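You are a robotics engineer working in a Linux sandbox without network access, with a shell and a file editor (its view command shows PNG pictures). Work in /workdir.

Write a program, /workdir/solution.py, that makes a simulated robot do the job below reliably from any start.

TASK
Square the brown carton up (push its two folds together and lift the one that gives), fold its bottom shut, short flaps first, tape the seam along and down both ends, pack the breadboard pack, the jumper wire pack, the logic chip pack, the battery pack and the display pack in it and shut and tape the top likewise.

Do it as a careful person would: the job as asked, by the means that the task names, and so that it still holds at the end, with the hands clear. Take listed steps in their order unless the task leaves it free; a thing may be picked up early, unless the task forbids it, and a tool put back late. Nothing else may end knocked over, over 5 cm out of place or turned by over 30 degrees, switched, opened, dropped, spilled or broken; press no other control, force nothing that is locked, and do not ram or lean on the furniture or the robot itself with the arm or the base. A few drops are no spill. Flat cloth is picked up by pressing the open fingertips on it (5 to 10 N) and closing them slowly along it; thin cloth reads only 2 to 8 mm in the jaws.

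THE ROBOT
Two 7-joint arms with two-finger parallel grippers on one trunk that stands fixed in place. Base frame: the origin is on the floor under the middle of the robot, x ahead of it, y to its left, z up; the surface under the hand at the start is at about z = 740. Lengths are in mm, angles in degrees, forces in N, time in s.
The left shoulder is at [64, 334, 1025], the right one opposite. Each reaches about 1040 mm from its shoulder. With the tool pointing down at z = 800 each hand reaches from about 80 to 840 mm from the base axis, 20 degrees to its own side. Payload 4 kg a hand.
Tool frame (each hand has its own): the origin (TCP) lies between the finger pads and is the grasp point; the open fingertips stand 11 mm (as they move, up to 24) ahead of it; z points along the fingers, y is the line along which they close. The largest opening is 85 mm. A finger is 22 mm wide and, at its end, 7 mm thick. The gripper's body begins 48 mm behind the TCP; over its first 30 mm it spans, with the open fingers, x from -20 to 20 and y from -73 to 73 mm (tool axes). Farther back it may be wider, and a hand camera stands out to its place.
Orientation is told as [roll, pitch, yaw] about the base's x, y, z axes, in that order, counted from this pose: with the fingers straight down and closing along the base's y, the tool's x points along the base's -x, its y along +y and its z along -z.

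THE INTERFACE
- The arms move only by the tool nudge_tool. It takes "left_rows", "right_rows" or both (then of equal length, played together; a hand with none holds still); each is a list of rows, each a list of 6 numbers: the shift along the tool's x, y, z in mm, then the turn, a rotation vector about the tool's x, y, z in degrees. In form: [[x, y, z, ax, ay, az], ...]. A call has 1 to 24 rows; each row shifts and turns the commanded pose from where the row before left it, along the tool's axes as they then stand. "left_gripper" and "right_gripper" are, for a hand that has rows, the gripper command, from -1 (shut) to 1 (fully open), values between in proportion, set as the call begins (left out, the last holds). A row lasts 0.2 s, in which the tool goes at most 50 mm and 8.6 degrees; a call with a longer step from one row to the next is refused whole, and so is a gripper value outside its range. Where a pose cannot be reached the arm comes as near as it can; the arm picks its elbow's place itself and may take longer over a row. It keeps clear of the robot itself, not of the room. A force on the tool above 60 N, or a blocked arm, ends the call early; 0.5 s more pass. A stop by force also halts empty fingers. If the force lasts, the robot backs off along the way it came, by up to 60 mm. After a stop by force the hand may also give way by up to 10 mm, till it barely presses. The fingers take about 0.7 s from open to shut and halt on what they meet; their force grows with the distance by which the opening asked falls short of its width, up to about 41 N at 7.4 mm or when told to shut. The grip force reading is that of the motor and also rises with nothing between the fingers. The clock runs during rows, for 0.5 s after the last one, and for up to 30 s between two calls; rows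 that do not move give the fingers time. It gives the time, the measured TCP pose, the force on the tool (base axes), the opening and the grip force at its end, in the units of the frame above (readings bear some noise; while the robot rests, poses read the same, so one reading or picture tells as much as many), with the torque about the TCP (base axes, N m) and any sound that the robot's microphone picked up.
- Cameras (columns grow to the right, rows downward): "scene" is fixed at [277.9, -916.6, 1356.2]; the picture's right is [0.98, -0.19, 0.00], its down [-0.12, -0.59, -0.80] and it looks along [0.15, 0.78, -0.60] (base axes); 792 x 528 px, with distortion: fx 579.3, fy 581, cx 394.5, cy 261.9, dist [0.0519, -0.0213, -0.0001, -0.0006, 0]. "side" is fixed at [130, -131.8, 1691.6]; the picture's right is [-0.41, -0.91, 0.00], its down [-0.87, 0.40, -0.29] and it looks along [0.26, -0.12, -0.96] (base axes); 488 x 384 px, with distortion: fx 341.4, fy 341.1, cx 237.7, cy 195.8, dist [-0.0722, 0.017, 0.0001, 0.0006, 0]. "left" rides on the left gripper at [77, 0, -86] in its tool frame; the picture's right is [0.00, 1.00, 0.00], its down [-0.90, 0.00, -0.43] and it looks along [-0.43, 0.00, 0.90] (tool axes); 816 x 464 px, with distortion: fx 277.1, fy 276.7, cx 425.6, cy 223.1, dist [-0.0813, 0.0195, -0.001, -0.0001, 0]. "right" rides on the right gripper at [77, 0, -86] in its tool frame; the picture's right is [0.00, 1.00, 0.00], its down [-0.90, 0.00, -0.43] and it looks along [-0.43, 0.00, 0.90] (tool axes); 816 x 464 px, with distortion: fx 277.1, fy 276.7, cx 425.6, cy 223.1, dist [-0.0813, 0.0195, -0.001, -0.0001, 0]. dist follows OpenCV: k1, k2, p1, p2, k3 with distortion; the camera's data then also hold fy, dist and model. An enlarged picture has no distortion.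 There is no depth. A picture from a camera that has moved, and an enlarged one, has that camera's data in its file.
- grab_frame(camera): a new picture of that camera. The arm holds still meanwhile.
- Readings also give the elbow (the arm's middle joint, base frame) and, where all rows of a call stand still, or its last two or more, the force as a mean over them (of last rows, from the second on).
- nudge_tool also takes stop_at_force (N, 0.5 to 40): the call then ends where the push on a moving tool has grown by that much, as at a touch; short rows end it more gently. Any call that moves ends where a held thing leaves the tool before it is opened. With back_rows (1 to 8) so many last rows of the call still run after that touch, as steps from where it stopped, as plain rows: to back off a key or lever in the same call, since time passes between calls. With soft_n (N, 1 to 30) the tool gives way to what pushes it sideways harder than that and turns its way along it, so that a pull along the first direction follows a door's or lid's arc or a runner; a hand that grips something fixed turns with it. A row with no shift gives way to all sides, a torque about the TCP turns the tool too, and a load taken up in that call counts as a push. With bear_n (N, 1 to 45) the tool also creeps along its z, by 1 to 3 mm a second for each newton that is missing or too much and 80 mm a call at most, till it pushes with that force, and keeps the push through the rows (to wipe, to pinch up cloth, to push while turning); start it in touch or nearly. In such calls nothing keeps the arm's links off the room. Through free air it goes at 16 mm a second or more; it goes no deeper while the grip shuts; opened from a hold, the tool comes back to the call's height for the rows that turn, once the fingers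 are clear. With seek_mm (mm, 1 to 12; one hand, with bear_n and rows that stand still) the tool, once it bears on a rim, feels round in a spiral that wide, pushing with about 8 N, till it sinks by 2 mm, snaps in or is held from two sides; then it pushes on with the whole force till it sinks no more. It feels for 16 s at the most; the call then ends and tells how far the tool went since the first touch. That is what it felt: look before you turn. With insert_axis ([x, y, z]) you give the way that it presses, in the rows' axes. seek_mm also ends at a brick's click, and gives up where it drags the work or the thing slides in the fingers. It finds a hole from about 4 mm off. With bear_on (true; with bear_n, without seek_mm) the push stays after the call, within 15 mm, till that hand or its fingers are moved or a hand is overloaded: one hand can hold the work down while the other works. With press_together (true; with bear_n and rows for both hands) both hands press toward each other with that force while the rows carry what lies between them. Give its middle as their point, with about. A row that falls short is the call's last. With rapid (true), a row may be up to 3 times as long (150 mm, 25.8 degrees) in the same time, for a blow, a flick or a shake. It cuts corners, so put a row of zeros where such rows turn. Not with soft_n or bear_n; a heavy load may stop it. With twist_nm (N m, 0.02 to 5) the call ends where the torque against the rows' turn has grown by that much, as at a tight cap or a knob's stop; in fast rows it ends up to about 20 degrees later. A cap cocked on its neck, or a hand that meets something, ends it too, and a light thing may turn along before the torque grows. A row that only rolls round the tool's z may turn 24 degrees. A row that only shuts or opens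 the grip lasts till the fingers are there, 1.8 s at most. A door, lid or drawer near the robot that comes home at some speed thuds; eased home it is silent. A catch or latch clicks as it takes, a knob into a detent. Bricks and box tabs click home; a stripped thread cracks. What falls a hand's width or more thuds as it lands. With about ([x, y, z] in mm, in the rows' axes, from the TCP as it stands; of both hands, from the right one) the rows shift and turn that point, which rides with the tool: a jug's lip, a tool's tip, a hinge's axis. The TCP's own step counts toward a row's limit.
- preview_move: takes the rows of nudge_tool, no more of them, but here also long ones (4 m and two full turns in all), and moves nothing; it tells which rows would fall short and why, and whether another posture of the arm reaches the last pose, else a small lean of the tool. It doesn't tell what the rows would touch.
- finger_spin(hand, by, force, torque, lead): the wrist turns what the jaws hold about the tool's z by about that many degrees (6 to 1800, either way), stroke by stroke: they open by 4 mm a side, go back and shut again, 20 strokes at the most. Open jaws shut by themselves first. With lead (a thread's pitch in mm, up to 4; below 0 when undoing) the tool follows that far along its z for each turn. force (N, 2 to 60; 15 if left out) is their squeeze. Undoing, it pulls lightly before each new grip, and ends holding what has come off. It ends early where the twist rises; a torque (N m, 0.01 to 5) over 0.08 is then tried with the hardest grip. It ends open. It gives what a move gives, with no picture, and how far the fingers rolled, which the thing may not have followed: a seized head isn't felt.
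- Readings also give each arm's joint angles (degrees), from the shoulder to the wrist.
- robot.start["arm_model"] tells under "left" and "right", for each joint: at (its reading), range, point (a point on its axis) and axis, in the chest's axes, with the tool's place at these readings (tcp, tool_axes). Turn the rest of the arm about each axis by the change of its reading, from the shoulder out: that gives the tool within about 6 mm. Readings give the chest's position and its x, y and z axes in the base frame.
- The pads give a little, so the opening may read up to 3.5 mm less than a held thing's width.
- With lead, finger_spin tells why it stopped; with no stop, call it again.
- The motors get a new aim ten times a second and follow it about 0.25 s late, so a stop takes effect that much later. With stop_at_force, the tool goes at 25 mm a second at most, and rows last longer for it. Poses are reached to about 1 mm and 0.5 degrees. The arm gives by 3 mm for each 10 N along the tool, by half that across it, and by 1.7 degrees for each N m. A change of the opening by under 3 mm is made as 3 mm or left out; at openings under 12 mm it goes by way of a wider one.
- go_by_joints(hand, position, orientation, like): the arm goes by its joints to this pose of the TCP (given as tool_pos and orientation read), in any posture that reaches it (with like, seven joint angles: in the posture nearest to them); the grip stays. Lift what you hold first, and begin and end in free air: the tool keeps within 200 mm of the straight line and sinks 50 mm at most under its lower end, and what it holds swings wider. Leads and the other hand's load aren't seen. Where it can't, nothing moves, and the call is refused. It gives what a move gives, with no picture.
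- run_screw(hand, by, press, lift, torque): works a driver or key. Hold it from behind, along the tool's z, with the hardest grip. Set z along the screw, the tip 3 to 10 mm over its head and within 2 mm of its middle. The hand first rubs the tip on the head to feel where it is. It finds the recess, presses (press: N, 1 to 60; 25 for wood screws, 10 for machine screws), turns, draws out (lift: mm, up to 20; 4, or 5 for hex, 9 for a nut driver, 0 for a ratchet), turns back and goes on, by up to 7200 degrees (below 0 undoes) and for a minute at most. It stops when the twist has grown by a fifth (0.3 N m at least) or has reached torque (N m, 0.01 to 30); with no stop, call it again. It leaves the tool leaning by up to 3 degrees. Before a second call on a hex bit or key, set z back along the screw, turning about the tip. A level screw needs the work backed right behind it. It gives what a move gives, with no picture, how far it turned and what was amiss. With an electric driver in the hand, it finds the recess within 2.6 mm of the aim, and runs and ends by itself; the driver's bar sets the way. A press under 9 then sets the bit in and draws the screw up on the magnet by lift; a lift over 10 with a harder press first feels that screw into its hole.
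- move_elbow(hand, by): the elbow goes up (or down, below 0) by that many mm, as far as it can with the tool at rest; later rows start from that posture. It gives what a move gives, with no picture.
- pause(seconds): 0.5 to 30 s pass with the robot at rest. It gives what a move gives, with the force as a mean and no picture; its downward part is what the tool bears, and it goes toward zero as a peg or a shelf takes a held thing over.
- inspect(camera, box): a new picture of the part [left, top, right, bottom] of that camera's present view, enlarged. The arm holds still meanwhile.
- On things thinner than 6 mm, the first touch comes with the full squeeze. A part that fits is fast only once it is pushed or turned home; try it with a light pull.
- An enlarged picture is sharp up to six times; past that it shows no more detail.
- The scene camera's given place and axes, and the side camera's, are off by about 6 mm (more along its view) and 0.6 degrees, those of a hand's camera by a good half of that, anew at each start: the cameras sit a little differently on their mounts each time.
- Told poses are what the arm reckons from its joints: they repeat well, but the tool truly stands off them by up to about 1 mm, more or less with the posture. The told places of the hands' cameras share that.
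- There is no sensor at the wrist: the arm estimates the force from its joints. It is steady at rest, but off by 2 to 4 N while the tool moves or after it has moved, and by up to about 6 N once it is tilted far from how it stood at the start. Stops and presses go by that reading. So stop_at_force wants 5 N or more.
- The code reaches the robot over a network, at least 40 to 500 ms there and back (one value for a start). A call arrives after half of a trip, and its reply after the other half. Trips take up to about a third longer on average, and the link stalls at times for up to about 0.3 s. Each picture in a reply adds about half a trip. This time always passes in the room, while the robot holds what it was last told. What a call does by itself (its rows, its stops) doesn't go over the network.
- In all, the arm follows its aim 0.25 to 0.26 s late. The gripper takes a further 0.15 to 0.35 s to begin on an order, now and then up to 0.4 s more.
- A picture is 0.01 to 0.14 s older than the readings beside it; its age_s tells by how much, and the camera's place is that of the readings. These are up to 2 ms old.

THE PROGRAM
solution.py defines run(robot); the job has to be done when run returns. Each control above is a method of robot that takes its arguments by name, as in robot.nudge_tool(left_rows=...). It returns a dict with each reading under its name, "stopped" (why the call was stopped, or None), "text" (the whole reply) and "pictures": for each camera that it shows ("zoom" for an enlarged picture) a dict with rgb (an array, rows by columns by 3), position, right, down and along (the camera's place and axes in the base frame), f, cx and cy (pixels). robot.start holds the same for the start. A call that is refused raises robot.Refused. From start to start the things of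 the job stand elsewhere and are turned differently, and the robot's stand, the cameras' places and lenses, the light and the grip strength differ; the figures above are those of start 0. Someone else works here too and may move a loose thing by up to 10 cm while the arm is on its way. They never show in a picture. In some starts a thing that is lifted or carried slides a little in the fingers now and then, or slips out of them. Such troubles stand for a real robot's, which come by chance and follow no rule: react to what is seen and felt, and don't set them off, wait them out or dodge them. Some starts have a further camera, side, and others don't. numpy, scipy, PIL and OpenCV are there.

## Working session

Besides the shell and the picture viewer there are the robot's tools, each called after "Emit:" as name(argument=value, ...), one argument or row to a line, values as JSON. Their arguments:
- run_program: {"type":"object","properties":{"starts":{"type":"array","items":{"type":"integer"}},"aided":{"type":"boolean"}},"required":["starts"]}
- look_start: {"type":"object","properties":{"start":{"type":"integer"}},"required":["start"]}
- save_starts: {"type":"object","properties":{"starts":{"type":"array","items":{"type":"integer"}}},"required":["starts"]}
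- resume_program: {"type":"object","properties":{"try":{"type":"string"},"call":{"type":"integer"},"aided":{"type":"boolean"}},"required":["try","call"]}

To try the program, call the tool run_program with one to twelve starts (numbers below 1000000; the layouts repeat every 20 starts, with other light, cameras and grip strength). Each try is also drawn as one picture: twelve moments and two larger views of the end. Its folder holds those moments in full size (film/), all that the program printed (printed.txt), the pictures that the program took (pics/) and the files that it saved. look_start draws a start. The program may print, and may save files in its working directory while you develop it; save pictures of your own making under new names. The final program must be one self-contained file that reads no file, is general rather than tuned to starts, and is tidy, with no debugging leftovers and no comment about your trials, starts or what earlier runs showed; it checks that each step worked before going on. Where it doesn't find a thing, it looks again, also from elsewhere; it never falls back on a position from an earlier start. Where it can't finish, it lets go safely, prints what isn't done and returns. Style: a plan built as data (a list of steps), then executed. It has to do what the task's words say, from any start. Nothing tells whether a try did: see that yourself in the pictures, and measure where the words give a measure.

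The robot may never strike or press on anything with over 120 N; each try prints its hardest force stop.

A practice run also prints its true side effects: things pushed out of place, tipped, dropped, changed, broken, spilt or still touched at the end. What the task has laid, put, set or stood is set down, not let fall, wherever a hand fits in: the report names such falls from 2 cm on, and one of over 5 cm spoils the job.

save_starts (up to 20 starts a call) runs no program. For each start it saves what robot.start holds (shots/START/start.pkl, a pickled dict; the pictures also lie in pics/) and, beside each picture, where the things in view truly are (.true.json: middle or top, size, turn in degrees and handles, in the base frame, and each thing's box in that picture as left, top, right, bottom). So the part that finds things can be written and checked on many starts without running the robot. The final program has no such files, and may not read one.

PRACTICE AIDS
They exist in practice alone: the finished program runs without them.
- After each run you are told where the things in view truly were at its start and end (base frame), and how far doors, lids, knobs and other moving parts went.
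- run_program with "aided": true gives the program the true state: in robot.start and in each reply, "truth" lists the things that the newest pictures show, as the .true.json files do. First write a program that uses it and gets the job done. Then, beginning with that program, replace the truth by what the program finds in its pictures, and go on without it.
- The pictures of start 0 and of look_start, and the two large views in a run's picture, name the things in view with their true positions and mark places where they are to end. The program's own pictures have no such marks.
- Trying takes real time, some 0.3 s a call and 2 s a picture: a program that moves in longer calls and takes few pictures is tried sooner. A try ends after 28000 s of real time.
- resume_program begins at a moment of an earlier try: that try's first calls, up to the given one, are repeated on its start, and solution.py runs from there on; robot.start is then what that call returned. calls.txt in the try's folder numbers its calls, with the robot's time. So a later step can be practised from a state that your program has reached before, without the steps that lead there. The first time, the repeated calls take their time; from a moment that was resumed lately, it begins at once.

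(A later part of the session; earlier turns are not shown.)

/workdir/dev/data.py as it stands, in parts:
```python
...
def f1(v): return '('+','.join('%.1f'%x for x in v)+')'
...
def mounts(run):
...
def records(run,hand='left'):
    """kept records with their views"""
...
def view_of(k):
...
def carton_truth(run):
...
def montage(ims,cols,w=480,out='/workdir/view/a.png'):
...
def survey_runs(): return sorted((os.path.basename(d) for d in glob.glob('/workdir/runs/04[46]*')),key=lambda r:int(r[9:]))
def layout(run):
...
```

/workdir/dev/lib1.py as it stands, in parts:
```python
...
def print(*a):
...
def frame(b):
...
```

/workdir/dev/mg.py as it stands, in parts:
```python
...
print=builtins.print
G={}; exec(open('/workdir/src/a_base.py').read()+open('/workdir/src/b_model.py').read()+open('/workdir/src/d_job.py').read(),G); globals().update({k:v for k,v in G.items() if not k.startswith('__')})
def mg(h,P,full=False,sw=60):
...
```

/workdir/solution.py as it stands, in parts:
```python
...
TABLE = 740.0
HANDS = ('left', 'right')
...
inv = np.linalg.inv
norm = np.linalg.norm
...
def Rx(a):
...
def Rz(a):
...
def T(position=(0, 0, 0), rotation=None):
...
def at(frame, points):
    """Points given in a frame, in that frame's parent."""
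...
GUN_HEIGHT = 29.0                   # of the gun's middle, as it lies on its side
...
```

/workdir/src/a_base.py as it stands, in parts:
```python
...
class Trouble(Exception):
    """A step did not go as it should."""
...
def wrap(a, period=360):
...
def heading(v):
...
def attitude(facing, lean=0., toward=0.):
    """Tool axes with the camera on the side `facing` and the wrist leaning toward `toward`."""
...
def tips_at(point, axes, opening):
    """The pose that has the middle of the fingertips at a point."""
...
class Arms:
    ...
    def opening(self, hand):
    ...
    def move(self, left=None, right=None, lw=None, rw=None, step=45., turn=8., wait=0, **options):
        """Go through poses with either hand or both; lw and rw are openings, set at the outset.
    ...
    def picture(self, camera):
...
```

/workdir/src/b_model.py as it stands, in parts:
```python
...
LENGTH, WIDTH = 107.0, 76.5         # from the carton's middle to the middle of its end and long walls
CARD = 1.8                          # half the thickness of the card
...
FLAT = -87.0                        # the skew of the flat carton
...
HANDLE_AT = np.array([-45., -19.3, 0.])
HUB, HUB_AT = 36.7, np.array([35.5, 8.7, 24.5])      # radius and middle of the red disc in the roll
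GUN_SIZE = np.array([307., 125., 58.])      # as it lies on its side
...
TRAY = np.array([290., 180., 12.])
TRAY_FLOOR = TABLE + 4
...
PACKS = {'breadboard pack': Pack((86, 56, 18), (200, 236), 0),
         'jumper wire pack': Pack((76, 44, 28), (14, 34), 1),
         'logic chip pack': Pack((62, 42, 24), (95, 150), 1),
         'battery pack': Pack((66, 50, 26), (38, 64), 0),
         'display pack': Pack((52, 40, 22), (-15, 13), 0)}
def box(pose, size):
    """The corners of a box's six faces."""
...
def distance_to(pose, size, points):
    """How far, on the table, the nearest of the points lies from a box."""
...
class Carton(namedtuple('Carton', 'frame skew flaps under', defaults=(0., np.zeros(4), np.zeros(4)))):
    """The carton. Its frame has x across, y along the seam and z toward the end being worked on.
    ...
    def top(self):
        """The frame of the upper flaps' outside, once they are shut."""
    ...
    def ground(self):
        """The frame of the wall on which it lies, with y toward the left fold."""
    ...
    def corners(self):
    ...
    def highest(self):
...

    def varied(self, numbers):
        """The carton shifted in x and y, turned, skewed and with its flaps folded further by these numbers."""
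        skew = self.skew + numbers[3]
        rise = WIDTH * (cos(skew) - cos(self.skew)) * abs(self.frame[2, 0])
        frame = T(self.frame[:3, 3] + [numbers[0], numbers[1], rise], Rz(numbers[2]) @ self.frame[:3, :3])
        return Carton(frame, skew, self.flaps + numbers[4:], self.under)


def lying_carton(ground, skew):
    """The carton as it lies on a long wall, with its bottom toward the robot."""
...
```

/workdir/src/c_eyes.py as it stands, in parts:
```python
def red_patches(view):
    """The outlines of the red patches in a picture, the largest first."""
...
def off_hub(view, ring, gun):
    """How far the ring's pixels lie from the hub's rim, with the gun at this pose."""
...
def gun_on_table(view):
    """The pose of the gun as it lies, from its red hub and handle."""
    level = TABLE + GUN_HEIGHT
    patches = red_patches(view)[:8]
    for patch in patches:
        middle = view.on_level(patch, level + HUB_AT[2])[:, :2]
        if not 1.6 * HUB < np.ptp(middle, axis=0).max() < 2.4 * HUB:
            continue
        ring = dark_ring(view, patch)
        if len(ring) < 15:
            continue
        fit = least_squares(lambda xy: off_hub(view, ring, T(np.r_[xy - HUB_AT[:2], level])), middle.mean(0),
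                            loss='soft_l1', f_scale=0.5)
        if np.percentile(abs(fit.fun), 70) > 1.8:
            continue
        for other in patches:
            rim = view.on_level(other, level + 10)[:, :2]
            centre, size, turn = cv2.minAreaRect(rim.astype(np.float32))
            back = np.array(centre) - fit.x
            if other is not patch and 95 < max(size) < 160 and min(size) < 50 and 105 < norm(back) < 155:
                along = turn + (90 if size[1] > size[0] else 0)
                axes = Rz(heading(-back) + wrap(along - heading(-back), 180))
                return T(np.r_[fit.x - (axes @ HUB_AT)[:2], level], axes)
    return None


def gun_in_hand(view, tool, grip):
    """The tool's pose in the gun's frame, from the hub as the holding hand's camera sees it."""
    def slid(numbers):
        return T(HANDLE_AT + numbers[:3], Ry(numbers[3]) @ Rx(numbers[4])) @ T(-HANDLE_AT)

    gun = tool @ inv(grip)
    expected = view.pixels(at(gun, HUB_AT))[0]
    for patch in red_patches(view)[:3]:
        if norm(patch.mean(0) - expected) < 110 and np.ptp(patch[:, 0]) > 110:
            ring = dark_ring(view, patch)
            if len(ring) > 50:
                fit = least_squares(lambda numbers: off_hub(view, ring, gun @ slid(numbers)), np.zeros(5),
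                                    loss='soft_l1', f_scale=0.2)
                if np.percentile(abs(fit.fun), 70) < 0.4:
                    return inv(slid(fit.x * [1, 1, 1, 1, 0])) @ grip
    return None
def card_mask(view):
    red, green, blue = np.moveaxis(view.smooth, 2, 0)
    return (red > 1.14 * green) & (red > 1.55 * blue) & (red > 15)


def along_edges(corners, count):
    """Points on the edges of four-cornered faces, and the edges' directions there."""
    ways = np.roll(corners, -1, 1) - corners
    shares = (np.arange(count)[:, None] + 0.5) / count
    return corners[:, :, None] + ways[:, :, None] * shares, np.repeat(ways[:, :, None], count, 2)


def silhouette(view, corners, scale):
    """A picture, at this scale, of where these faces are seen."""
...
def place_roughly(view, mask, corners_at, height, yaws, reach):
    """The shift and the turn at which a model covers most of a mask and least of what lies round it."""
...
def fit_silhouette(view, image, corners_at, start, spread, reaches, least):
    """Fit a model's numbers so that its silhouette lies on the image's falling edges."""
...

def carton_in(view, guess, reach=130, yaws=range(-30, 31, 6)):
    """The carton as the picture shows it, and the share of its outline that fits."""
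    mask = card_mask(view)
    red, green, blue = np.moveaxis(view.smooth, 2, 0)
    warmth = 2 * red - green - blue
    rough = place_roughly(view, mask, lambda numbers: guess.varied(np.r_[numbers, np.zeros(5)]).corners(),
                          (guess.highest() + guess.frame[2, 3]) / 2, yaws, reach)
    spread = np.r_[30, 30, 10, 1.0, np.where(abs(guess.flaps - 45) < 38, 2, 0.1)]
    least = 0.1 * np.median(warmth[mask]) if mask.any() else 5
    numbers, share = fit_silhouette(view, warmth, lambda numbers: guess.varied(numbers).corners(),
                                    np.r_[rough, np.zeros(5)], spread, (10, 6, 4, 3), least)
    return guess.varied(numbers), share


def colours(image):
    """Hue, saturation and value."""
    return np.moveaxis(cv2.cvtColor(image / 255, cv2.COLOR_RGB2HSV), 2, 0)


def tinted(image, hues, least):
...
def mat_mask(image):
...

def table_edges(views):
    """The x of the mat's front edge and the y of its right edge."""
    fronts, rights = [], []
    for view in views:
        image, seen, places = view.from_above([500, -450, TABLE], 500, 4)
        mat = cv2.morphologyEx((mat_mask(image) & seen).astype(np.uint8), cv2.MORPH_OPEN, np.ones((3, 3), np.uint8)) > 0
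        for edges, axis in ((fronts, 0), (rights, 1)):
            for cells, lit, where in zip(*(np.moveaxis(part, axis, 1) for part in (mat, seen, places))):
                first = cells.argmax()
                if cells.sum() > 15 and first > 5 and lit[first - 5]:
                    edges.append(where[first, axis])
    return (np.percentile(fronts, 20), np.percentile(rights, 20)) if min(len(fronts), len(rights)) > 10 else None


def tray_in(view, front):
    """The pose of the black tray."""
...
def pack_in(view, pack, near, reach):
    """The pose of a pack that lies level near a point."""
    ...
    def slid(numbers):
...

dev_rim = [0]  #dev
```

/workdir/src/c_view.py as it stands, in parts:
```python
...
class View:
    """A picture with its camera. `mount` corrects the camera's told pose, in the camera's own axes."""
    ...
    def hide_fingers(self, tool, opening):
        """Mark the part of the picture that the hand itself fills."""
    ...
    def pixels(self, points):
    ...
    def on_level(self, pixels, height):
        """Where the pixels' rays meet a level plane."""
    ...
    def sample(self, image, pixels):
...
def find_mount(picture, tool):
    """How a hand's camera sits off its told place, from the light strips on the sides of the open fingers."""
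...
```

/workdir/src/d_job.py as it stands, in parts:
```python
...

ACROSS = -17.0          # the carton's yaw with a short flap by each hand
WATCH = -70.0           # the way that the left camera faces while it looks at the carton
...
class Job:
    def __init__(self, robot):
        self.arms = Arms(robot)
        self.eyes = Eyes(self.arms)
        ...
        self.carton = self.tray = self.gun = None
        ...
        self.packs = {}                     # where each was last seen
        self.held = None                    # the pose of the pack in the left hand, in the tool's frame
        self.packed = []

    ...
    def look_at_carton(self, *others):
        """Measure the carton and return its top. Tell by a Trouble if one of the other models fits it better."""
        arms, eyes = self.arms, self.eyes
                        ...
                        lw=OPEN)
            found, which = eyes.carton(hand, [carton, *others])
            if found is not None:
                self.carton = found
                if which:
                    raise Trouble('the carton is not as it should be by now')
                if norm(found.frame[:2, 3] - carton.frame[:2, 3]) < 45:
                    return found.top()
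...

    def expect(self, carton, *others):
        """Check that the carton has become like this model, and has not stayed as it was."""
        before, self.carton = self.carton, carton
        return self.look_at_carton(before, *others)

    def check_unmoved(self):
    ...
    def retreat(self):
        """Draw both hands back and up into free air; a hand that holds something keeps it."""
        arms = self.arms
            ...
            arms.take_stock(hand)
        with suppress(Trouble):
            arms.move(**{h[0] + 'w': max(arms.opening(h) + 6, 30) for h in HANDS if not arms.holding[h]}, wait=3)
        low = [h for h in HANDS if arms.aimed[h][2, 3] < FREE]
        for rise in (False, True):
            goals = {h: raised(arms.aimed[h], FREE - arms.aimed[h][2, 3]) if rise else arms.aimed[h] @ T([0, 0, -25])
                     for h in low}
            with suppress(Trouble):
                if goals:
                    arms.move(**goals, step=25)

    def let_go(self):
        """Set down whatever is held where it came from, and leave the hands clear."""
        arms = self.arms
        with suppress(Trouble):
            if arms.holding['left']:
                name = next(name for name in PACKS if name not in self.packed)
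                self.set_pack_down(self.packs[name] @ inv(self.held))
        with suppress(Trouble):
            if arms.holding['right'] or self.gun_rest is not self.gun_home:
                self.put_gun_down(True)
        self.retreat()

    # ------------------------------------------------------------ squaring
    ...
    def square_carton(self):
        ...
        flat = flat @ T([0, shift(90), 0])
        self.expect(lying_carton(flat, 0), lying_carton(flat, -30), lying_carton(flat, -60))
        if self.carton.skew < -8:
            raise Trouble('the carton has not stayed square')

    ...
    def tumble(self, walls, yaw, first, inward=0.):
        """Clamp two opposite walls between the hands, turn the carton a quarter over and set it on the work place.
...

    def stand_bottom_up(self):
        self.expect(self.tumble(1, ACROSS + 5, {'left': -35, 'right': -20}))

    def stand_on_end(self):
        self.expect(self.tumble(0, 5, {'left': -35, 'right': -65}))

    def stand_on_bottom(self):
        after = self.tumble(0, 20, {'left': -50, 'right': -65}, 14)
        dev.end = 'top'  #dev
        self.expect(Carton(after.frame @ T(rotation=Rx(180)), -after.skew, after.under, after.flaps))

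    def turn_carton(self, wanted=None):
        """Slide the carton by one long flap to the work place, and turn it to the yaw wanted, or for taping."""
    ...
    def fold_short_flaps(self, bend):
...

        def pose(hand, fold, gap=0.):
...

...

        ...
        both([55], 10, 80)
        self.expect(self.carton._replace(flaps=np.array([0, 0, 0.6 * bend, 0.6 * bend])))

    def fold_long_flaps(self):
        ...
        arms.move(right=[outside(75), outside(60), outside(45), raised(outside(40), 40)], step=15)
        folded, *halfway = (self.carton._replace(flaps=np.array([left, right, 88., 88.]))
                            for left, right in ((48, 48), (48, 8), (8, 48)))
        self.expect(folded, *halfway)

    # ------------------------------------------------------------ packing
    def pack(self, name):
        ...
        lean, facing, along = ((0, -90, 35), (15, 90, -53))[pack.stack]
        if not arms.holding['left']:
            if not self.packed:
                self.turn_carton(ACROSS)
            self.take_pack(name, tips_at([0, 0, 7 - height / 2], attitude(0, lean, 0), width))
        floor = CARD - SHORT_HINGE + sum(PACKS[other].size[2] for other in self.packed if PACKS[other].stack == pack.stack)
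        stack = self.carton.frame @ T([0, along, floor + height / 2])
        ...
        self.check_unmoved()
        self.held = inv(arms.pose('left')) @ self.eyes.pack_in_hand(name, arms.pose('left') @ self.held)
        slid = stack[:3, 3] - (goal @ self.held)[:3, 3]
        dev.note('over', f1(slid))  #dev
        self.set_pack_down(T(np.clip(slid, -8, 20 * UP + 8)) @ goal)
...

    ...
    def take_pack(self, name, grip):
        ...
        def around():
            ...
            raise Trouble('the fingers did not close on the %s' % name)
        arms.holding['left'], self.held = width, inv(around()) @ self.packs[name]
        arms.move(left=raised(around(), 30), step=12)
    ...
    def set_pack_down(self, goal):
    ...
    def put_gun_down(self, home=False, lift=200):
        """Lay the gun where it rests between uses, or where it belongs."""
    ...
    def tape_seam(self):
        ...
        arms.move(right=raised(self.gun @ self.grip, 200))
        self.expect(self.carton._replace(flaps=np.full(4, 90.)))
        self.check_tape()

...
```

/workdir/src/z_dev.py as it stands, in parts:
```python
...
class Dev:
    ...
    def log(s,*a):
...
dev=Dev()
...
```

```bash
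cd /workdir && python3 - <<'EOF'
s=open('src/c_eyes.py').read()
i=s.index('def carton_in('); j=s.index('def colours(')
s=s[:i]+'''def carton_in(view, guess, reach=130, yaws=range(-30, 31, 6)):
    """The carton as the picture shows it, the share of its outline that fits, and how well it covers the card."""
    mask = card_mask(view)
    red, green, blue = np.moveaxis(view.smooth, 2, 0)
    warmth = 2 * red - green - blue
    rough = place_roughly(view, mask, lambda numbers: guess.varied(np.r_[numbers, np.zeros(5)]).corners(),
                          (guess.highest() + guess.frame[2, 3]) / 2, yaws, reach)
    skew = 10 if guess.frame[2, 0] > 0.9 and guess.skew > -80 else 0.7 if guess.frame[2, 2] > 0.9 else 0.05
    spread = np.r_[30, 30, 10, skew, np.where(abs(guess.flaps - 45) < 38, 2, 0.1)]
    least = 0.1 * np.median(warmth[mask]) if mask.any() else 5
    numbers, share = fit_silhouette(view, warmth, lambda numbers: guess.varied(numbers).corners(),
                                    np.r_[rough, np.zeros(5)], spread, (10, 6, 4, 3), least)
    found = guess.varied(numbers)
    inner = silhouette(view, found.corners(), 1)
    near = (cv2.dilate(inner, np.ones((31, 31), np.uint8)) & view.clear) > 0
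    return found, share, (mask & near & (inner > 0)).sum() / max(((mask | (inner > 0)) & near).sum(), 1)


'''+s[j:]
s=s.replace('''dev_rim = [0]  #dev

''','''def tape_share(view, top, end):
    """How much of the seam (end 0), or of the first stretch down an end (1 or -1), differs from the bare card beside it."""
    if end:
        line_of_tape = np.linspace([0, end * (LENGTH + CARD), -8], [0, end * (LENGTH + CARD), -26], 10)
    else:
        line_of_tape = np.linspace([0, -98, 0], [0, 98, 0], 50)

    def strip(offsets):
        points = at(top, line_of_tape[:, None] + np.outer(offsets, [1, 0, 0]))
        return np.median(colours(view.sample(view.smooth, view.pixels(points).reshape(len(points), -1, 2)))[1:], 2)

    bare = strip([-56, -50, -44, 44, 50, 56])
    differs = [abs(np.log((strip(side * np.array([6, 9, 12])) + 0.02) / (bare + 0.02))).sum(0) for side in (-1, 1)]
    dev_rim[1:] = [np.percentile(differs, [5, 25, 50, 75])]  #dev
    return (np.min(differs, 0) > 0.15).mean()


dev_rim = [0]  #dev

''')
open('src/c_eyes.py','w').write(s)
s=open('src/c_view.py').read()
s=s.replace('''                if np.percentile(abs(fit.fun), 70) < 0.4:''','''                if np.percentile(abs(fit.fun), 70) < 0.4 and (abs(fit.x) < [25, 6, 25, 18, 8]).all():''')
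s=s.replace('''                fit = least_squares(lambda numbers: off_hub(view, ring, gun @ slid(numbers)), np.zeros(5),
                                    loss='soft_l1', f_scale=0.2)''','''                fit = least_squares(lambda numbers: np.r_[off_hub(view, ring, gun @ slid(numbers)), numbers * steady],
                                    np.zeros(5), loss='soft_l1', f_scale=0.2)''')
s=s.replace('''    gun = tool @ inv(grip)
    expected''','''    gun, steady = tool @ inv(grip), np.array([0.01, 0.05, 0.02, 0.01, 0.05])
    expected''')
open('src/c_view.py','w').write(s)
EOF
cat > src/c_real.py <<'EOF'
class Eyes:
    """Takes pictures and finds the things in them."""

    def __init__(self, arms):
        self.arms = arms
        self.mounts = {hand: find_mount(arms.now['pictures'][hand], arms.pose(hand)) for hand in HANDS}
        self.scene = None       # the fixed camera's view when the carton was last measured
        self.looked = None      # and the time of it

    def view(self, hand):
        view = View(self.arms.picture(hand), self.mounts[hand][0])
        view.hide_fingers(self.arms.pose(hand), self.arms.opening(hand))
        return view

    def survey(self):
        """The table's front and right edges, the tray, the flat carton and the gun; None for what isn't found."""
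        for hand in HANDS:
            if self.mounts[hand][1] < 0.6:
                again = find_mount(self.arms.picture(hand), self.arms.pose(hand))
                self.mounts[hand] = max(self.mounts[hand], again, key=lambda mount: mount[1])
        left, right = self.view('left'), self.view('right')
        front, side = table_edges([left, right])
        carton, share, _ = carton_in(left, lying_carton(T([450, -195, TABLE]), FLAT), 250, range(-48, 49, 6))
        dev.seen('survey', (front, side, share, [m[1] for m in self.mounts.values()]))  #dev
        return front, side, front and tray_in(left, front), carton if share > 0.5 else None, gun_on_table(right)

    def carton(self, hand, guesses):
        """The carton by the model that fits best, or None, and that model's number. The first has the benefit of doubt."""
        view = self.view(hand)
        fits = [carton_in(view, guess) for guess in guesses]
        best = int(np.argmax([share + 3 * cover + 0.12 * (number == 0) for number, (_, share, cover) in enumerate(fits)]))
        found, share, cover = fits[best]
        dev.seen('carton', (guesses, fits, best))  #dev
        if share < 0.45 or cover < 0.8:
            return None, best
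        self.scene = View(self.arms.picture('scene'))
        self.looked = self.arms.now['t']
        return found, best

    def just_looked(self):
        return self.looked == self.arms.now['t']

    def carton_has_moved(self, carton):
        """Whether the fixed camera now sees the mat where it saw the carton."""
        view = View(self.arms.picture('scene'))
        bared = (silhouette(view, carton.corners(), 1) > 0) & card_mask(self.scene) & mat_mask(view.smooth)
        if self.arms.holding['left']:
            bared &= silhouette(view, box(self.arms.pose('left'), np.full(3, 110)), 1) == 0
        count = cv2.morphologyEx(bared.astype(np.uint8), cv2.MORPH_OPEN, np.ones((2, 2), np.uint8)).sum()
        dev.seen('moved', count)  #dev
        return count > 150

    def tape(self, top, end):
        share = tape_share(self.view('left'), top, end)
        dev.seen('tape', (top, end, share))  #dev
        return share > 0.7

    def gun(self, near):
        found = gun_on_table(self.view('right'))
        dev.seen('gun', found)  #dev
        return found if found is not None and norm(found[:3, 3] - near[:3, 3]) < 250 else None

    def grip(self, grip):
        """How the right hand holds the gun by now; as before, if the picture doesn't tell."""
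        found = gun_in_hand(self.view('right'), self.arms.pose('right'), grip)
        dev.seen('grip', (grip, found))  #dev
        return grip if found is None else found

    def pack(self, name, near, reach, tray=None):
        """A pack near a point: at that height, or, with the tray given, in the tray or on the mat beside it."""
        view, pack = self.view('left'), PACKS[name]
        found = pack_in(view, pack, near if tray is None else np.r_[near[:2], TRAY_FLOOR + pack.size[2] / 2], reach)
        if found is not None and tray is not None and distance_to(tray, TRAY, found[:3, 3]) > 0:
            found = pack_in(view, pack, np.r_[found[:2, 3], TABLE + pack.size[2] / 2], 20)
        dev.seen('pack', (name, near, found))  #dev
        return found

    def pack_in_hand(self, name, pose):
        found = pack_in_hand(self.view('left'), PACKS[name], pose)
        dev.seen('pack', (name, pose[:3, 3], found))  #dev
        return found


EOF
sed -i 's/    return (np.percentile(fronts, 20), np.percentile(rights, 20)) if min(len(fronts), len(rights)) > 10 else None/    return [np.percentile(edges, 20) if len(edges) > 10 else None for edges in (fronts, rights)]/' src/c_eyes.py
cat > dev/v_hyp.py <<'EOF'
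from data import *
np.set_printoptions(precision=2)
for run in survey_runs():
    L=layout(run); t=L['brown carton']; F=T([*t['centre'][:2],740],Rz(t['yaw']+90)); v=view_of([k for k in records(run) if k['kind']=='survey'][-1])
    f,sh,cv=carton_in(v,lying_carton(T([450,-195,740]),FLAT),250,range(-48,49,6)); d=inv(F)@f.ground(); g=gun_on_table(view_of([k for k in records(run,'right') if k['kind']=='survey'][-1])); t=L['red tape gun']
    print(run[9:],'%.2f %.2f'%(sh,cv),f1(d[:2,3]),'%.1f'%heading(d[:,0]),None if g is None else (f1(g[:2,3]-t['centre'][:2]),round(heading(g[:,0])-t['yaw'],1)),end=' | ' if int(run[9:])%2==0 else '\n')
for run in ['044_start13','044_start2','045_start2']:
    TR=carton_truth(run); lastf=None; prev=None
    for k in records(run):
        if k['kind']!='carton': continue
        n=min(x for x in TR if x>=k['n']); t=TR[n]; g=k['guess']; c=Carton(g['frame'],g['skew'],g['flaps'],g['under']); v=view_of(k)
        if lastf is not None and norm(v.pose-lastf)<.5 and k['n']-ln<3: continue
        lastf=v.pose; ln=k['n']; H=[c]+([prev] if prev else [])
        if c.frame[2,0]>.9 and abs(c.flaps).max()<10 and abs(c.under).max()<10: H+=[lying_carton(c.ground(),s) for s in(-30,-60,-87)]
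        if 40<c.flaps[0]<60: H+=[c._replace(flaps=np.array([a,b,88.,88])) for a,b in((48,8),(8,48),(90,90))]
        R=[carton_in(v,h) for h in H]; prev=R[0][0]
        print(run[:3],run[9:],k['n'],c.flaps.round(),' '.join('%.2f/%.2f=%.2f'%(s,cv,s+3*cv) for _,s,cv in R), (('tape %.2f'%tape_share(v,prev.top(),0),dev_rim[1]) if c.frame[2,2]>.9 and c.flaps[0]>40 else ''))
EOF
./py dev/v_hyp.py
```

```text
Traceback (most recent call last):
  File "/workdir/dev/v_hyp.py", line 5, in <module>
    f,sh,cv=carton_in(v,lying_carton(T([450,-195,740]),FLAT),250,range(-48,49,6)); d=inv(F)@f.ground(); g=gun_on_table(view_of([k for k in records(run,'right') if k['kind']=='survey'][-1])); t=L['red tape gun']
                                                                                                          ~~~~~~~~~~~~^^^^^^^^^^^^^^^^^^^^^^^^^^^^^^^^^^^^^^^^^^^^^^^^^^^^^^^^^^^^^^^^^^^^^^^
  File "<string>", line 577, in gun_on_table
NameError: name 'GUN_HEIGHT' is not defined
```

```bash
cd /workdir && grep -n "GUN_HEIGHT\|def red_patches\|def gun_in_hand" src/*.py; ls -la src/
```

```text
src/c_eyes.py:3:def red_patches(view):
src/c_eyes.py:31:    level = TABLE + GUN_HEIGHT
src/c_eyes.py:55:def gun_in_hand(view, tool, grip):
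total 104
drwxr-xr-x 2 agent agent  4096 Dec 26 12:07 .
drwxr-xr-x 9 agent agent  4096 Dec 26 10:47 ..
-rw-r--r-- 1 agent agent 12003 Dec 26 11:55 a_base.py
-rw-r--r-- 1 agent agent  5260 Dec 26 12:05 b_model.py
-rw-r--r-- 1 agent agent 12897 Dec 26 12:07 c_eyes.py
-rw-r--r-- 1 agent agent  4141 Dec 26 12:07 c_real.py
-rw-r--r-- 1 agent agent  1388 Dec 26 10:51 c_truth.py
-rw-r--r-- 1 agent agent  7471 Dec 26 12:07 c_view.py
-rw-r--r-- 1 agent agent 30447 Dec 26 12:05 d_job.py
-rw-r--r-- 1 agent agent  6394 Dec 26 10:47 z_dev.py
```

```bash
cd /workdir && python3 - <<'EOF'
s=open('src/c_eyes.py').read()
s=s.replace("TABLE + GUN_HEIGHT","TABLE + GUN_SIZE[2] / 2")
s=s.replace('''                if np.percentile(abs(fit.fun), 70) < 0.4:''','''                if np.percentile(abs(fit.fun), 70) < 0.4 and (abs(fit.x) < [25, 6, 25, 18, 8]).all():''')
s=s.replace('''                fit = least_squares(lambda numbers: off_hub(view, ring, gun @ slid(numbers)), np.zeros(5),
                                    loss='soft_l1', f_scale=0.2)''','''                fit = least_squares(lambda numbers: np.r_[off_hub(view, ring, gun @ slid(numbers)), numbers * steady],
                                    np.zeros(5), loss='soft_l1', f_scale=0.2)''')
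s=s.replace('''    gun = tool @ inv(grip)
    expected''','''    gun, steady = tool @ inv(grip), np.array([0.01, 0.05, 0.02, 0.01, 0.05])
    expected''')
open('src/c_eyes.py','w').write(s)
EOF
./py dev/v_hyp.py
```

```text
0 0.80 0.96 (-1.6,-3.6) 0.2 ('(3.6,1.2)', 0.2) | 1 0.78 0.97 (5.4,-1.3) -0.5 ('(1.9,1.2)', 0.7)
2 0.75 0.95 (-0.7,4.1) -0.2 ('(5.1,3.1)', -2.7) | 3 0.89 0.98 (-2.1,-3.2) 0.0 ('(-0.4,3.2)', -0.6)
4 0.86 0.97 (-3.1,1.0) 0.8 ('(2.4,0.4)', -0.4) | 5 0.86 0.98 (-0.2,0.5) -0.1 ('(0.1,-0.7)', 0.0)
6 0.89 0.96 (1.5,0.2) 0.0 ('(-0.0,-0.9)', -0.1) | 7 0.87 0.96 (3.0,-1.6) -0.0 ('(1.7,0.2)', 0.1)
8 0.76 0.97 (2.7,0.7) 0.0 ('(-1.5,2.5)', -3.5) | 9 0.80 0.97 (1.9,-1.7) 0.0 ('(0.5,2.2)', -5.8)
10 0.87 0.98 (2.2,-4.3) -0.1 ('(2.9,-1.0)', -0.5) | 11 0.81 0.98 (-1.2,0.5) -0.7 ('(0.5,2.0)', -0.1)
12 0.96 0.98 (-3.6,-2.9) -0.4 ('(-0.2,-0.5)', 0.8) | 13 0.72 0.96 (-1.3,0.3) 0.2 ('(-1.0,3.4)', -0.4)
14 0.81 0.98 (0.2,-0.8) 0.4 None | 15 0.90 0.98 (0.5,1.5) 0.6 ('(0.5,1.0)', -0.1)
16 0.77 0.97 (3.3,3.4) 0.1 ('(2.2,1.6)', 0.9) | 17 0.87 0.96 (-1.2,0.4) 0.7 ('(-1.6,3.5)', -1.1)
18 0.92 0.97 (0.6,-1.8) 0.5 ('(1.0,-0.4)', 0.4) | 19 0.79 0.97 (-2.3,-2.9) 0.1 ('(1.2,1.2)', -0.5)
044 13 43 [0. 0. 0. 0.] 0.91/0.98=3.84 0.30/0.95=3.14 0.34/0.85=2.89 0.34/0.85=2.89 
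044 13 55 [ 0.  0.  0. -0.] 0.79/0.89=3.47 0.21/0.56=1.87 
044 13 65 [ 1.  0. 75. 75.] 0.83/0.92=3.58 0.25/0.62=2.11 
044 13 74 [ 1.  0. 75. 74.] 0.86/0.93=3.64 0.89/0.93=3.67 Traceback (most recent call last):
  File "/workdir/dev/v_hyp.py", line 17, in <module>
    print(run[:3],run[9:],k['n'],c.flaps.round(),' '.join('%.2f/%.2f=%.2f'%(s,cv,s+3*cv) for _,s,cv in R), (('tape %.2f'%tape_share(v,prev.top(),0),dev_rim[1]) if c.frame[2,2]>.9 and c.flaps[0]>40 else ''))
                                                                                                                         ^^^^^^^^^^
NameError: name 'tape_share' is not defined
```

```bash
cd /workdir && python3 - <<'EOF'
s=open('src/c_eyes.py').read()
i=s.index('dev_rim = [0]  #dev')
s=s[:i]+'''def tape_share(view, top, end):
    """How much of the seam (end 0), or of the first stretch down an end (1 or -1), differs from the bare card beside it."""
    if end:
        line_of_tape = np.linspace([0, end * (LENGTH + CARD), -8], [0, end * (LENGTH + CARD), -26], 10)
    else:
        line_of_tape = np.linspace([0, -98, 0], [0, 98, 0], 50)

    def strip(offsets):
        points = at(top, line_of_tape[:, None] + np.outer(offsets, [1, 0, 0]))
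        return np.median(colours(view.sample(view.smooth, view.pixels(points).reshape(len(points), -1, 2)))[1:], 2)

    bare = strip([-56, -50, -44, 44, 50, 56])
    differs = [abs(np.log((strip(side * np.array([6, 9, 12])) + 0.02) / (bare + 0.02))).sum(0) for side in (-1, 1)]
    dev_rim[1:] = [np.percentile(differs, [5, 25, 50, 75])]  #dev
    return (np.min(differs, 0) > 0.15).mean()


dev_rim = [0]  #dev
'''
open('src/c_eyes.py','w').write(s)
s=open('dev/v_hyp.py').read()
s=s.replace("for run in survey_runs():","for run in survey_runs()[:int(sys.argv[1])]:")
open('dev/v_hyp.py','w').write(s)
EOF
./py dev/v_hyp.py 0
cat > dev/v_gun.py <<'EOF'
from data import *
ims=[]
for s in (2,8,9,14,17,5):
    run=[r for r in survey_runs() if int(r[9:])==s][0]; t=layout(run)['red tape gun']; v=view_of([k for k in records(run,'right') if k['kind']=='survey'][-1])
    im=cv2.resize(v.rgb,None,fx=2,fy=2,interpolation=cv2.INTER_CUBIC)
    for p in red_patches(v)[:8]:
        for q in p[::2]: cv2.circle(im,tuple((q*2+.5).astype(int).tolist()),1,(0,255,255),-1)
    c=(v.pixels(np.array(t['centre']))[0]*2).astype(int); x0=np.clip(c[0]-250,0,im.shape[1]-500); y0=np.clip(c[1]-280,0,im.shape[0]-560); ims.append(im[y0:y0+560,x0:x0+500])
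montage(ims,3,500)
EOF
./py dev/v_gun.py
```

```text
044 13 43 [0. 0. 0. 0.] 0.91/0.98=3.84 0.30/0.95=3.14 0.34/0.85=2.89 0.34/0.85=2.89 
044 13 55 [ 0.  0.  0. -0.] 0.79/0.89=3.47 0.21/0.56=1.87 
044 13 65 [ 1.  0. 75. 75.] 0.83/0.92=3.58 0.25/0.62=2.11 
044 13 74 [ 1.  0. 75. 74.] 0.86/0.93=3.64 0.89/0.93=3.67 
044 13 101 [48. 48. 88. 88.] 0.83/0.95=3.68 0.22/0.60=2.01 0.51/0.75=2.76 0.58/0.84=3.09 0.63/0.89=3.30 ('tape 0.00', array([0.07, 0.1 , 0.14, 0.47]))
044 13 137 [90. 90. 90. 90.] 0.80/0.97=3.71 0.75/0.96=3.64 ('tape 1.00', array([0.21, 0.36, 0.43, 0.45]))
044 13 151 [90. 90. 90. 90.] 0.74/0.96=3.62 0.19/0.82=2.65 
044 13 165 [0. 0. 0. 0.] 0.82/0.94=3.64 0.30/0.76=2.58 
044 13 174 [-0.  1.  0. -0.] 0.96/0.94=3.78 0.94/0.94=3.76 
044 2 42 [0. 0. 0. 0.] 0.84/0.96=3.72 0.62/0.95=3.46 0.36/0.82=2.84 0.31/0.82=2.77 
044 2 54 [0. 0. 0. 0.] 0.74/0.85=3.30 0.19/0.66=2.16 
044 2 64 [ 1.  0. 75. 75.] 0.78/0.89=3.44 0.27/0.61=2.09 
044 2 73 [ 1.  0. 74. 75.] 0.85/0.88=3.50 0.87/0.88=3.52 
044 2 101 [48. 48. 88. 88.] 0.88/0.95=3.73 0.24/0.61=2.08 0.52/0.77=2.82 0.59/0.84=3.11 0.63/0.89=3.29 ('tape 0.98', array([0.17, 0.21, 0.29, 0.41]))
044 2 138 [90. 90. 90. 90.] 0.72/0.96=3.60 0.72/0.95=3.58 ('tape 1.00', array([0.2 , 0.35, 0.45, 0.47]))
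044 2 152 [90. 90. 90. 90.] 0.58/0.92=3.35 0.29/0.80=2.70 
044 2 166 [0. 0. 0. 0.] 0.86/0.94=3.70 0.07/0.74=2.29 
044 2 175 [ 0.  1.  0. -0.] 0.93/0.93=3.71 0.93/0.93=3.72 
045 2 251 [ 0. -0.  0. -0.] 0.92/0.84=3.43 
045 2 252 [0. 0. 0. 1.] 0.94/0.84=3.46 0.93/0.84=3.45 
045 2 263 [ 0.  0. 62. 62.] 0.89/0.85=3.43 0.68/0.73=2.86 
045 2 272 [ 0.  0. 59. 59.] 0.92/0.87=3.54 0.91/0.87=3.53 
045 2 302 [48. 48. 88. 88.] 0.96/0.92=3.73 0.21/0.64=2.13 0.56/0.76=2.83 0.72/0.90=3.42 0.68/0.91=3.41 ('tape 0.92', array([0.14, 0.27, 0.31, 0.4 ]))
045 2 341 [90. 90. 90. 90.] 0.68/0.96=3.56 0.76/0.96=3.63 ('tape 1.00', array([0.22, 0.38, 0.44, 0.49]))
```

View /workdir/view/a.png

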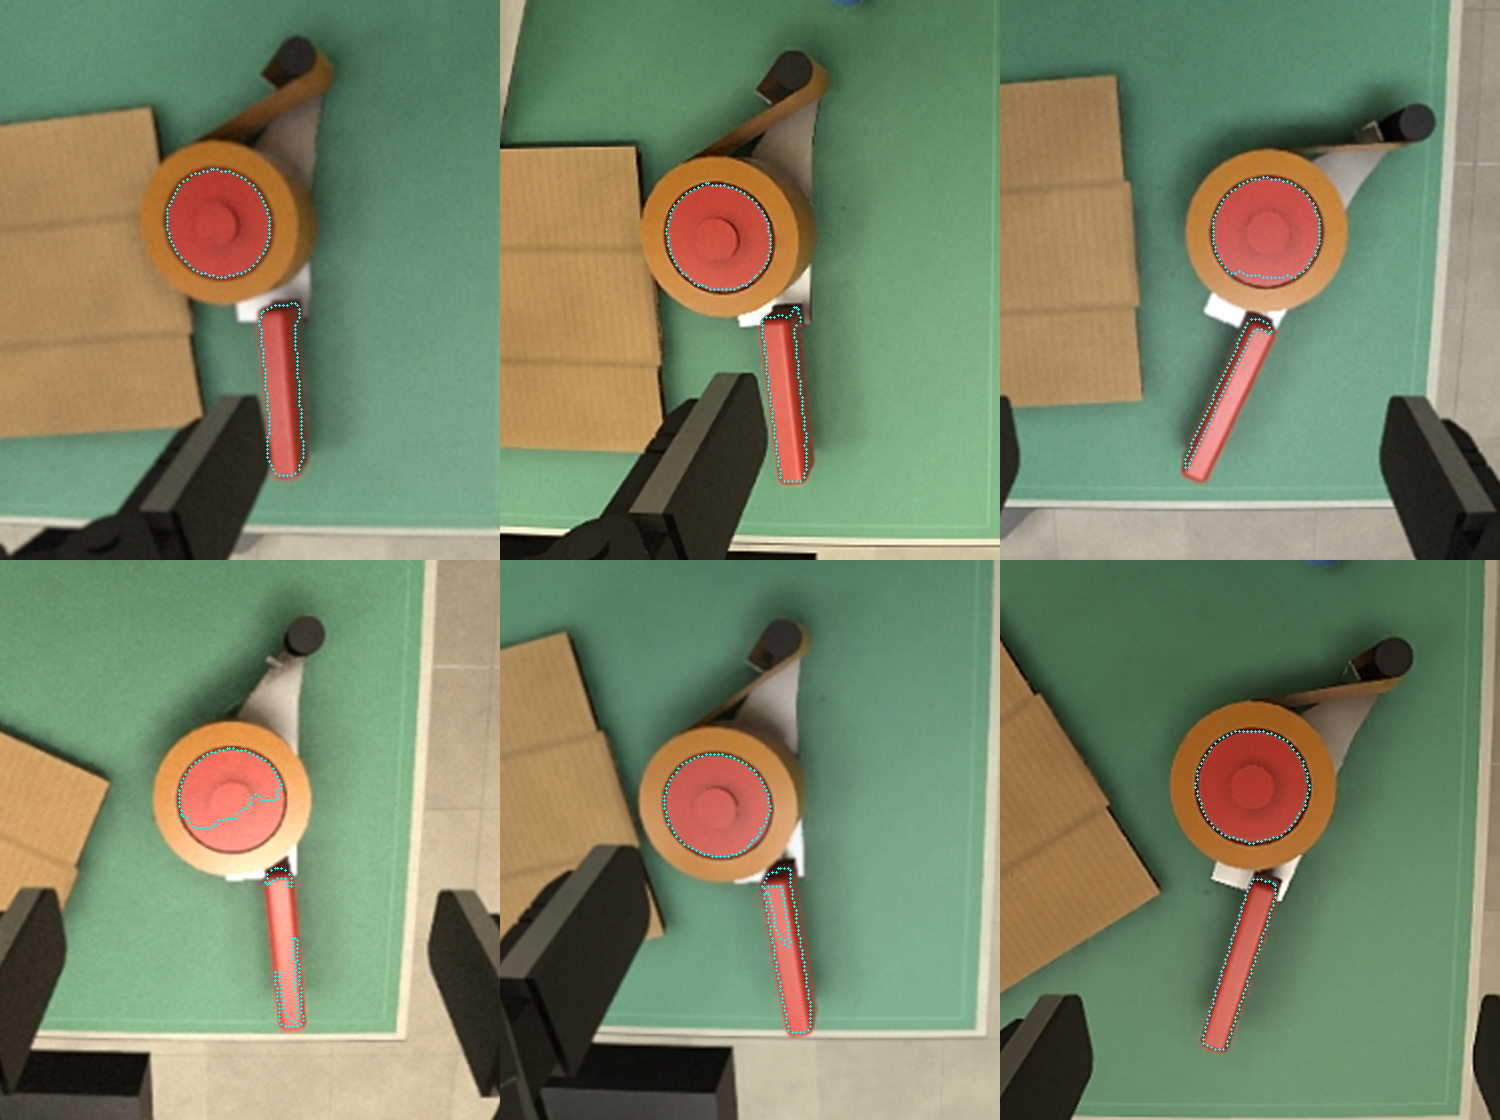

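```bash
cd /workdir && python3 - <<'EOF'
s=open('src/c_eyes.py').read()
# colours first
i=s.index('def colours('); j=s.index('def table_edges(')
col=s[i:j]; s=s[:i]+s[j:]
i=s.index('def card_mask('); j=s.index('def along_edges(')
cm=s[i:j]; s=s[:i]+'\n\n'+s[j:]
s='\n\n'+col+cm+s.lstrip('\n')
s=s.replace('''    red, green, blue = np.moveaxis(view.smooth, 2, 0)
    mask = (green < 0.55 * red) & (blue < 0.5 * red) & (red > 30) & (green - blue < 0.17 * red)
    mask = cv2.morphologyEx(mask.astype(np.uint8), cv2.MORPH_OPEN, np.ones((3, 3), np.uint8))
''','''    mask = tinted(view.smooth, (-20, 17), 0.25) & (view.smooth[..., 0] > 30) & (view.clear > 0)
    mask = cv2.morphologyEx(mask.astype(np.uint8), cv2.MORPH_OPEN, np.ones((3, 3), np.uint8))
''')
s=s.replace('''            rim = view.on_level(other, level + 10)[:, :2]
            centre, size, turn = cv2.minAreaRect(rim.astype(np.float32))
            back = np.array(centre) - fit.x
            if other is not patch and 95 < max(size) < 160 and min(size) < 50 and 105 < norm(back) < 155:
                along = turn + (90 if size[1] > size[0] else 0)
                axes = Rz(heading(-back) + wrap(along - heading(-back), 180))
''','''            centre, size, _ = cv2.minAreaRect(view.on_level(other, level)[:, :2].astype(np.float32))
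            ahead = fit.x - centre
            if other is not patch and 60 < max(size) < 160 and min(size) < 50 and 85 < norm(ahead) < 160:
                axes = Rz(heading(ahead) - np.degrees(np.arcsin((HUB_AT[1] - HANDLE_AT[1]) / norm(ahead))))
''')
open('src/c_eyes.py','w').write(s)

s=open('src/c_real.py').read()
s=s.replace('''"""The carton by the model that fits best, or None, and that model's number. The first has the benefit of doubt."""''','''"""The carton by the model that fits best, or None. The first model has the benefit of the doubt."""''')
s=s.replace("cover < 0.8:\n            return None, best","cover < 0.7:\n            return None").replace("return found, best","return found")
open('src/c_real.py','w').write(s)

s=open('src/d_job.py').read()
s=s.replace('''"""Measure the carton and return its top. Tell by a Trouble if one of the other models fits it better."""''','''"""Measure the carton, by its model or by one of the others if that fits better, and return its top."""''')
s=s.replace('''            found, which = eyes.carton(hand, [carton, *others])
            if found is not None:
                self.carton = found
                if which:
                    raise Trouble('the carton is not as it should be by now')
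''','''            found = eyes.carton(hand, [carton, *others])
            if found is not None:
                self.carton = found
''')
s=s.replace('''        """Check that the carton has become like this model, and has not stayed as it was."""
        before, self.carton = self.carton, carton
        return self.look_at_carton(before, *others)
''','''        """Measure the carton, which should have become like this model but may have stayed as it was."""
        before, self.carton = self.carton, carton
        self.look_at_carton(before, *others)
        return self.carton
''')
s=s.replace('''        self.expect(lying_carton(flat, 0), lying_carton(flat, -30), lying_carton(flat, -60))
        if self.carton.skew < -8:''','''        if self.expect(*(lying_carton(flat, skew) for skew in (0, -30, -60))).skew < -8:''')
s=s.replace('''    def stand_bottom_up(self):
        self.expect(self.tumble(1, ACROSS + 5, {'left': -35, 'right': -20}))

    def stand_on_end(self):
        self.expect(self.tumble(0, 5, {'left': -35, 'right': -65}))

    def stand_on_bottom(self):
        after = self.tumble(0, 20, {'left': -50, 'right': -65}, 14)
        dev.end = 'top'  #dev
        self.expect(Carton(after.frame @ T(rotation=Rx(180)), -after.skew, after.under, after.flaps))
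''','''    def check_turned(self, after):
        if self.expect(after).frame[2, :3] @ after.frame[2, :3] < 0.9:
            raise Trouble('the carton has not turned over')

    def stand_bottom_up(self):
        self.check_turned(self.tumble(1, ACROSS, {'left': -35, 'right': -20}))

    def stand_on_end(self):
        self.check_turned(self.tumble(0, 5, {'left': -35, 'right': -65}))

    def stand_on_bottom(self):
        after = self.tumble(0, 20, {'left': -50, 'right': -65}, 14)
        dev.end = 'top'  #dev
        self.check_turned(Carton(after.frame @ T(rotation=Rx(180)), -after.skew, after.under, after.flaps))
''')
s=s.replace('''        self.expect(self.carton._replace(flaps=np.array([0, 0, 0.6 * bend, 0.6 * bend])))
''','''        if self.expect(self.carton.folded(0, 0, 0.6 * bend)).flaps[2] < 30:
            raise Trouble('the short flaps have not stayed in')
''')
s=s.replace('''        folded, *halfway = (self.carton._replace(flaps=np.array([left, right, 88., 88.]))
                            for left, right in ((48, 48), (48, 8), (8, 48)))
        self.expect(folded, *halfway)
''','''        if min(self.expect(*(self.carton.folded(*long, 88) for long in ((48, 48), (48, 8), (8, 48)))).flaps[:2]) < 35:
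            raise Trouble('the long flaps have not stayed in')
''')
s=s.replace('''        self.expect(self.carton._replace(flaps=np.full(4, 90.)))
''','''        if min(self.expect(self.carton.folded(90, 90, 90)).flaps[:2]) < 78:
            raise Trouble('the tape does not hold the flaps shut')
''')
s=s.replace('''        if not arms.holding['left']:
            if not self.packed:
                self.turn_carton(ACROSS)
            self.take_pack(name, tips_at([0, 0, 7 - height / 2], attitude(0, lean, 0), width))
''','''        if not self.packed or self.eyes.carton_has_moved(self.carton):
            self.turn_carton(ACROSS)
        self.take_pack(name, tips_at([0, 0, 7 - height / 2], attitude(0, lean, 0), width))
''')
s=s.replace('''    def let_go(self):
        """Set down whatever is held where it came from, and leave the hands clear."""
        arms = self.arms
        with suppress(Trouble):
            if arms.holding['left']:
                name = next(name for name in PACKS if name not in self.packed)
                self.set_pack_down(self.packs[name] @ inv(self.held))
        with suppress(Trouble):
            if arms.holding['right'] or self.gun_rest is not self.gun_home:
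                self.put_gun_down(True)
        self.retreat()
''','''        with suppress(Trouble):
            if arms.holding['left']:
                self.set_pack_down(self.taken_from)

    def let_go(self):
        """Put the gun back where it belongs, and leave the hands clear."""
        with suppress(Trouble):
            if self.arms.holding['right'] or self.gun_rest is not self.gun_home:
                self.put_gun_down(True)
        self.retreat()
''').replace('''arms.move(**goals, step=25)

        with suppress''','''arms.move(**goals, step=25)
        with suppress''')
s=s.replace('''"""Draw both hands back and up into free air; a hand that holds something keeps it."""''','''"""Draw both hands back and up into free air. A held pack goes back to where it lay; the gun is kept."""''')
s=s.replace("arms.holding['left'], self.held = width, inv(around()) @ self.packs[name]","arms.holding['left'], self.taken_from = width, around()")
s=s.replace('''        self.held = None                    # the pose of the pack in the left hand, in the tool's frame
''','''        self.taken_from = None              # the left hand's pose when it took the pack that it holds
''')
s=s.replace('''        self.held = inv(arms.pose('left')) @ self.eyes.pack_in_hand(name, arms.pose('left') @ self.held)
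        slid = stack[:3, 3] - (goal @ self.held)[:3, 3]
''','''        held = self.eyes.pack_in_hand(name, inv(self.taken_from) @ self.packs[name])
        slid = stack[:3, 3] - (goal @ held)[:3, 3]
''')
s=s.replace("ACROSS = -17.0 ","ACROSS = -14.0 ")
open('src/d_job.py','w').write(s)

s=open('src/c_real.py').read()
s=s.replace('''    def pack_in_hand(self, name, pose):
        found = pack_in_hand(self.view('left'), PACKS[name], pose)
        dev.seen('pack', (name, pose[:3, 3], found))  #dev
        return found
''','''    def pack_in_hand(self, name, held):
        """The pose of a pack in the left tool's frame, which was this when it was taken."""
        tool = self.arms.pose('left')
        found = pack_in_hand(self.view('left'), PACKS[name], tool @ held)
        dev.seen('pack', (name, (tool @ held)[:3, 3], found))  #dev
        return inv(tool) @ found
''')
open('src/c_real.py','w').write(s)
s=open('src/b_model.py').read()
s=s.replace('''    def varied(self, numbers):''','''    def folded(self, left, right, short):
        return self._replace(flaps=np.array([left, right, short, short], float))

    def varied(self, numbers):''')
open('src/b_model.py','w').write(s)
EOF
./py dev/v_hyp.py 20 | head -10
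cat > dev/v_gun2.py <<'EOF'
from data import *
for run in ('044_start13','044_start2','045_start2','042_start17'):
    for k in records(run,'right'):
        if k['kind']=='gun' and 'red tape gun' in k['truth']:
            t=k['truth']['red tape gun']; g=gun_on_table(view_of(k)); print(run[9:],k['n'],None if g is None else (f1(g[:2,3]-t['centre'][:2]),round(heading(g[:,0])-t['yaw'],1)),end=' | ')
    print()
    d='/workdir/runs/'+run
EOF
./py dev/v_gun2.py; grep -h "  grip" runs/04[245]_start{2,13,17}/log.txt 2>/dev/null
```

```text
0 0.80 0.96 (-1.6,-3.6) 0.2 ('(3.2,1.4)', -0.4) | 1 0.78 0.97 (5.4,-1.3) -0.5 ('(1.9,1.3)', 0.7)
2 0.75 0.95 (-0.7,4.1) -0.2 ('(5.2,2.3)', -1.3) | 3 0.89 0.98 (-2.1,-3.2) 0.0 ('(-0.5,3.4)', -0.6)
4 0.86 0.97 (-3.1,1.0) 0.8 ('(2.7,0.3)', -0.4) | 5 0.86 0.98 (-0.2,0.5) -0.1 ('(0.2,-0.1)', -0.9)
6 0.89 0.96 (1.5,0.2) 0.0 ('(-0.0,-0.8)', -0.4) | 7 0.87 0.96 (3.0,-1.6) -0.0 ('(1.4,0.5)', -0.5)
8 0.76 0.97 (2.7,0.7) 0.0 ('(-1.3,1.4)', -1.8) | 9 0.80 0.97 (1.9,-1.7) 0.0 ('(-0.4,-1.6)', 0.3)
10 0.87 0.98 (2.2,-4.3) -0.1 ('(2.8,-0.9)', -0.6) | 11 0.81 0.98 (-1.2,0.5) -0.7 ('(0.5,2.1)', -0.2)
12 0.96 0.98 (-3.6,-2.9) -0.4 ('(-0.1,-0.3)', 0.5) | 13 0.72 0.96 (-1.3,0.3) 0.2 ('(-1.2,3.8)', -1.1)
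14 0.81 0.98 (0.2,-0.8) 0.4 ('(1.0,1.7)', -0.7) | 15 0.90 0.98 (0.5,1.5) 0.6 ('(0.5,1.4)', -0.8)
16 0.77 0.97 (3.3,3.4) 0.1 ('(2.1,2.0)', 0.4) | 17 0.87 0.96 (-1.2,0.4) 0.7 ('(-1.8,4.0)', -1.8)
18 0.92 0.97 (0.6,-1.8) 0.5 ('(0.7,0.1)', -0.3) | 19 0.79 0.97 (-2.3,-2.9) 0.1 ('(1.0,1.3)', -0.8)
13 12 ('(-1.5,2.6)', -0.5) | 13 14 ('(-0.4,2.3)', -0.3) | 13 27 ('(-1.0,2.6)', -0.4) | 13 92 ('(-1.3,2.9)', -0.3) | 13 94 ('(-0.2,2.6)', -0.5) | 13 134 ('(-1.7,3.0)', -0.7) | 
2 12 ('(4.0,1.4)', -0.4) | 2 14 ('(4.6,1.7)', -0.4) | 2 27 ('(4.2,2.0)', -0.5) | 2 92 ('(4.6,2.3)', -0.6) | 2 94 ('(4.8,1.8)', -0.5) | 2 135 ('(4.0,2.4)', -1.4) | 
2 293 ('(4.1,2.2)', -0.8) | 2 295 ('(4.5,2.1)', -1.0) | 2 336 ('(3.9,1.8)', -0.5) | 
17 76 ('(-1.0,2.9)', -0.9) | 17 78 ('(-0.8,2.3)', -1.3) | 
  grip ('(4.2,-0.6,-17.1)', 'lean 38.4')
  grip ('(4.3,-1.1,-19.2)', 'lean 38.9')
  grip ('(4.5,-1.0,-12.1)', 'lean 37.0')
  grip ('(4.5,-0.7,-12.1)', 'lean 37.1')
  grip ('(4.8,-0.7,-10.2)', 'lean 36.5')
  grip ('(4.7,-0.8,-11.5)', 'lean 36.8')
  grip ('(3.1,-0.8,-4.6)', 'lean 34.5')
  grip ('(3.5,-0.7,-4.9)', 'lean 34.6')
  grip ('(3.5,-0.8,-3.2)', 'lean 34.1')
  grip ('(3.7,-1.4,-6.3)', 'lean 34.9')
  grip ('(0.3,-0.2,1.9)', 'lean 32.1')
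  grip ('(0.9,-0.4,1.4)', 'lean 32.2')
  grip ('(2.6,-0.9,2.0)', 'lean 32.4')
  grip ('(5.0,-1.6,-7.8)', 'lean 35.5')
  grip ('(4.6,-2.1,-1.6)', 'lean 33.4')
  grip ('(0.9,-1.2,8.8)', 'lean 29.8')
  grip ('(-0.7,-0.6,-3.0)', 'lean 32.9')
  grip ('(1.8,-2.0,-10.2)', 'lean 35.4')
  grip ('(1.0,-1.4,-7.7)', 'lean 34.6')
  grip ('(-45.5,-15.7,177.4)', 'lean 9.5')
  grip None
```

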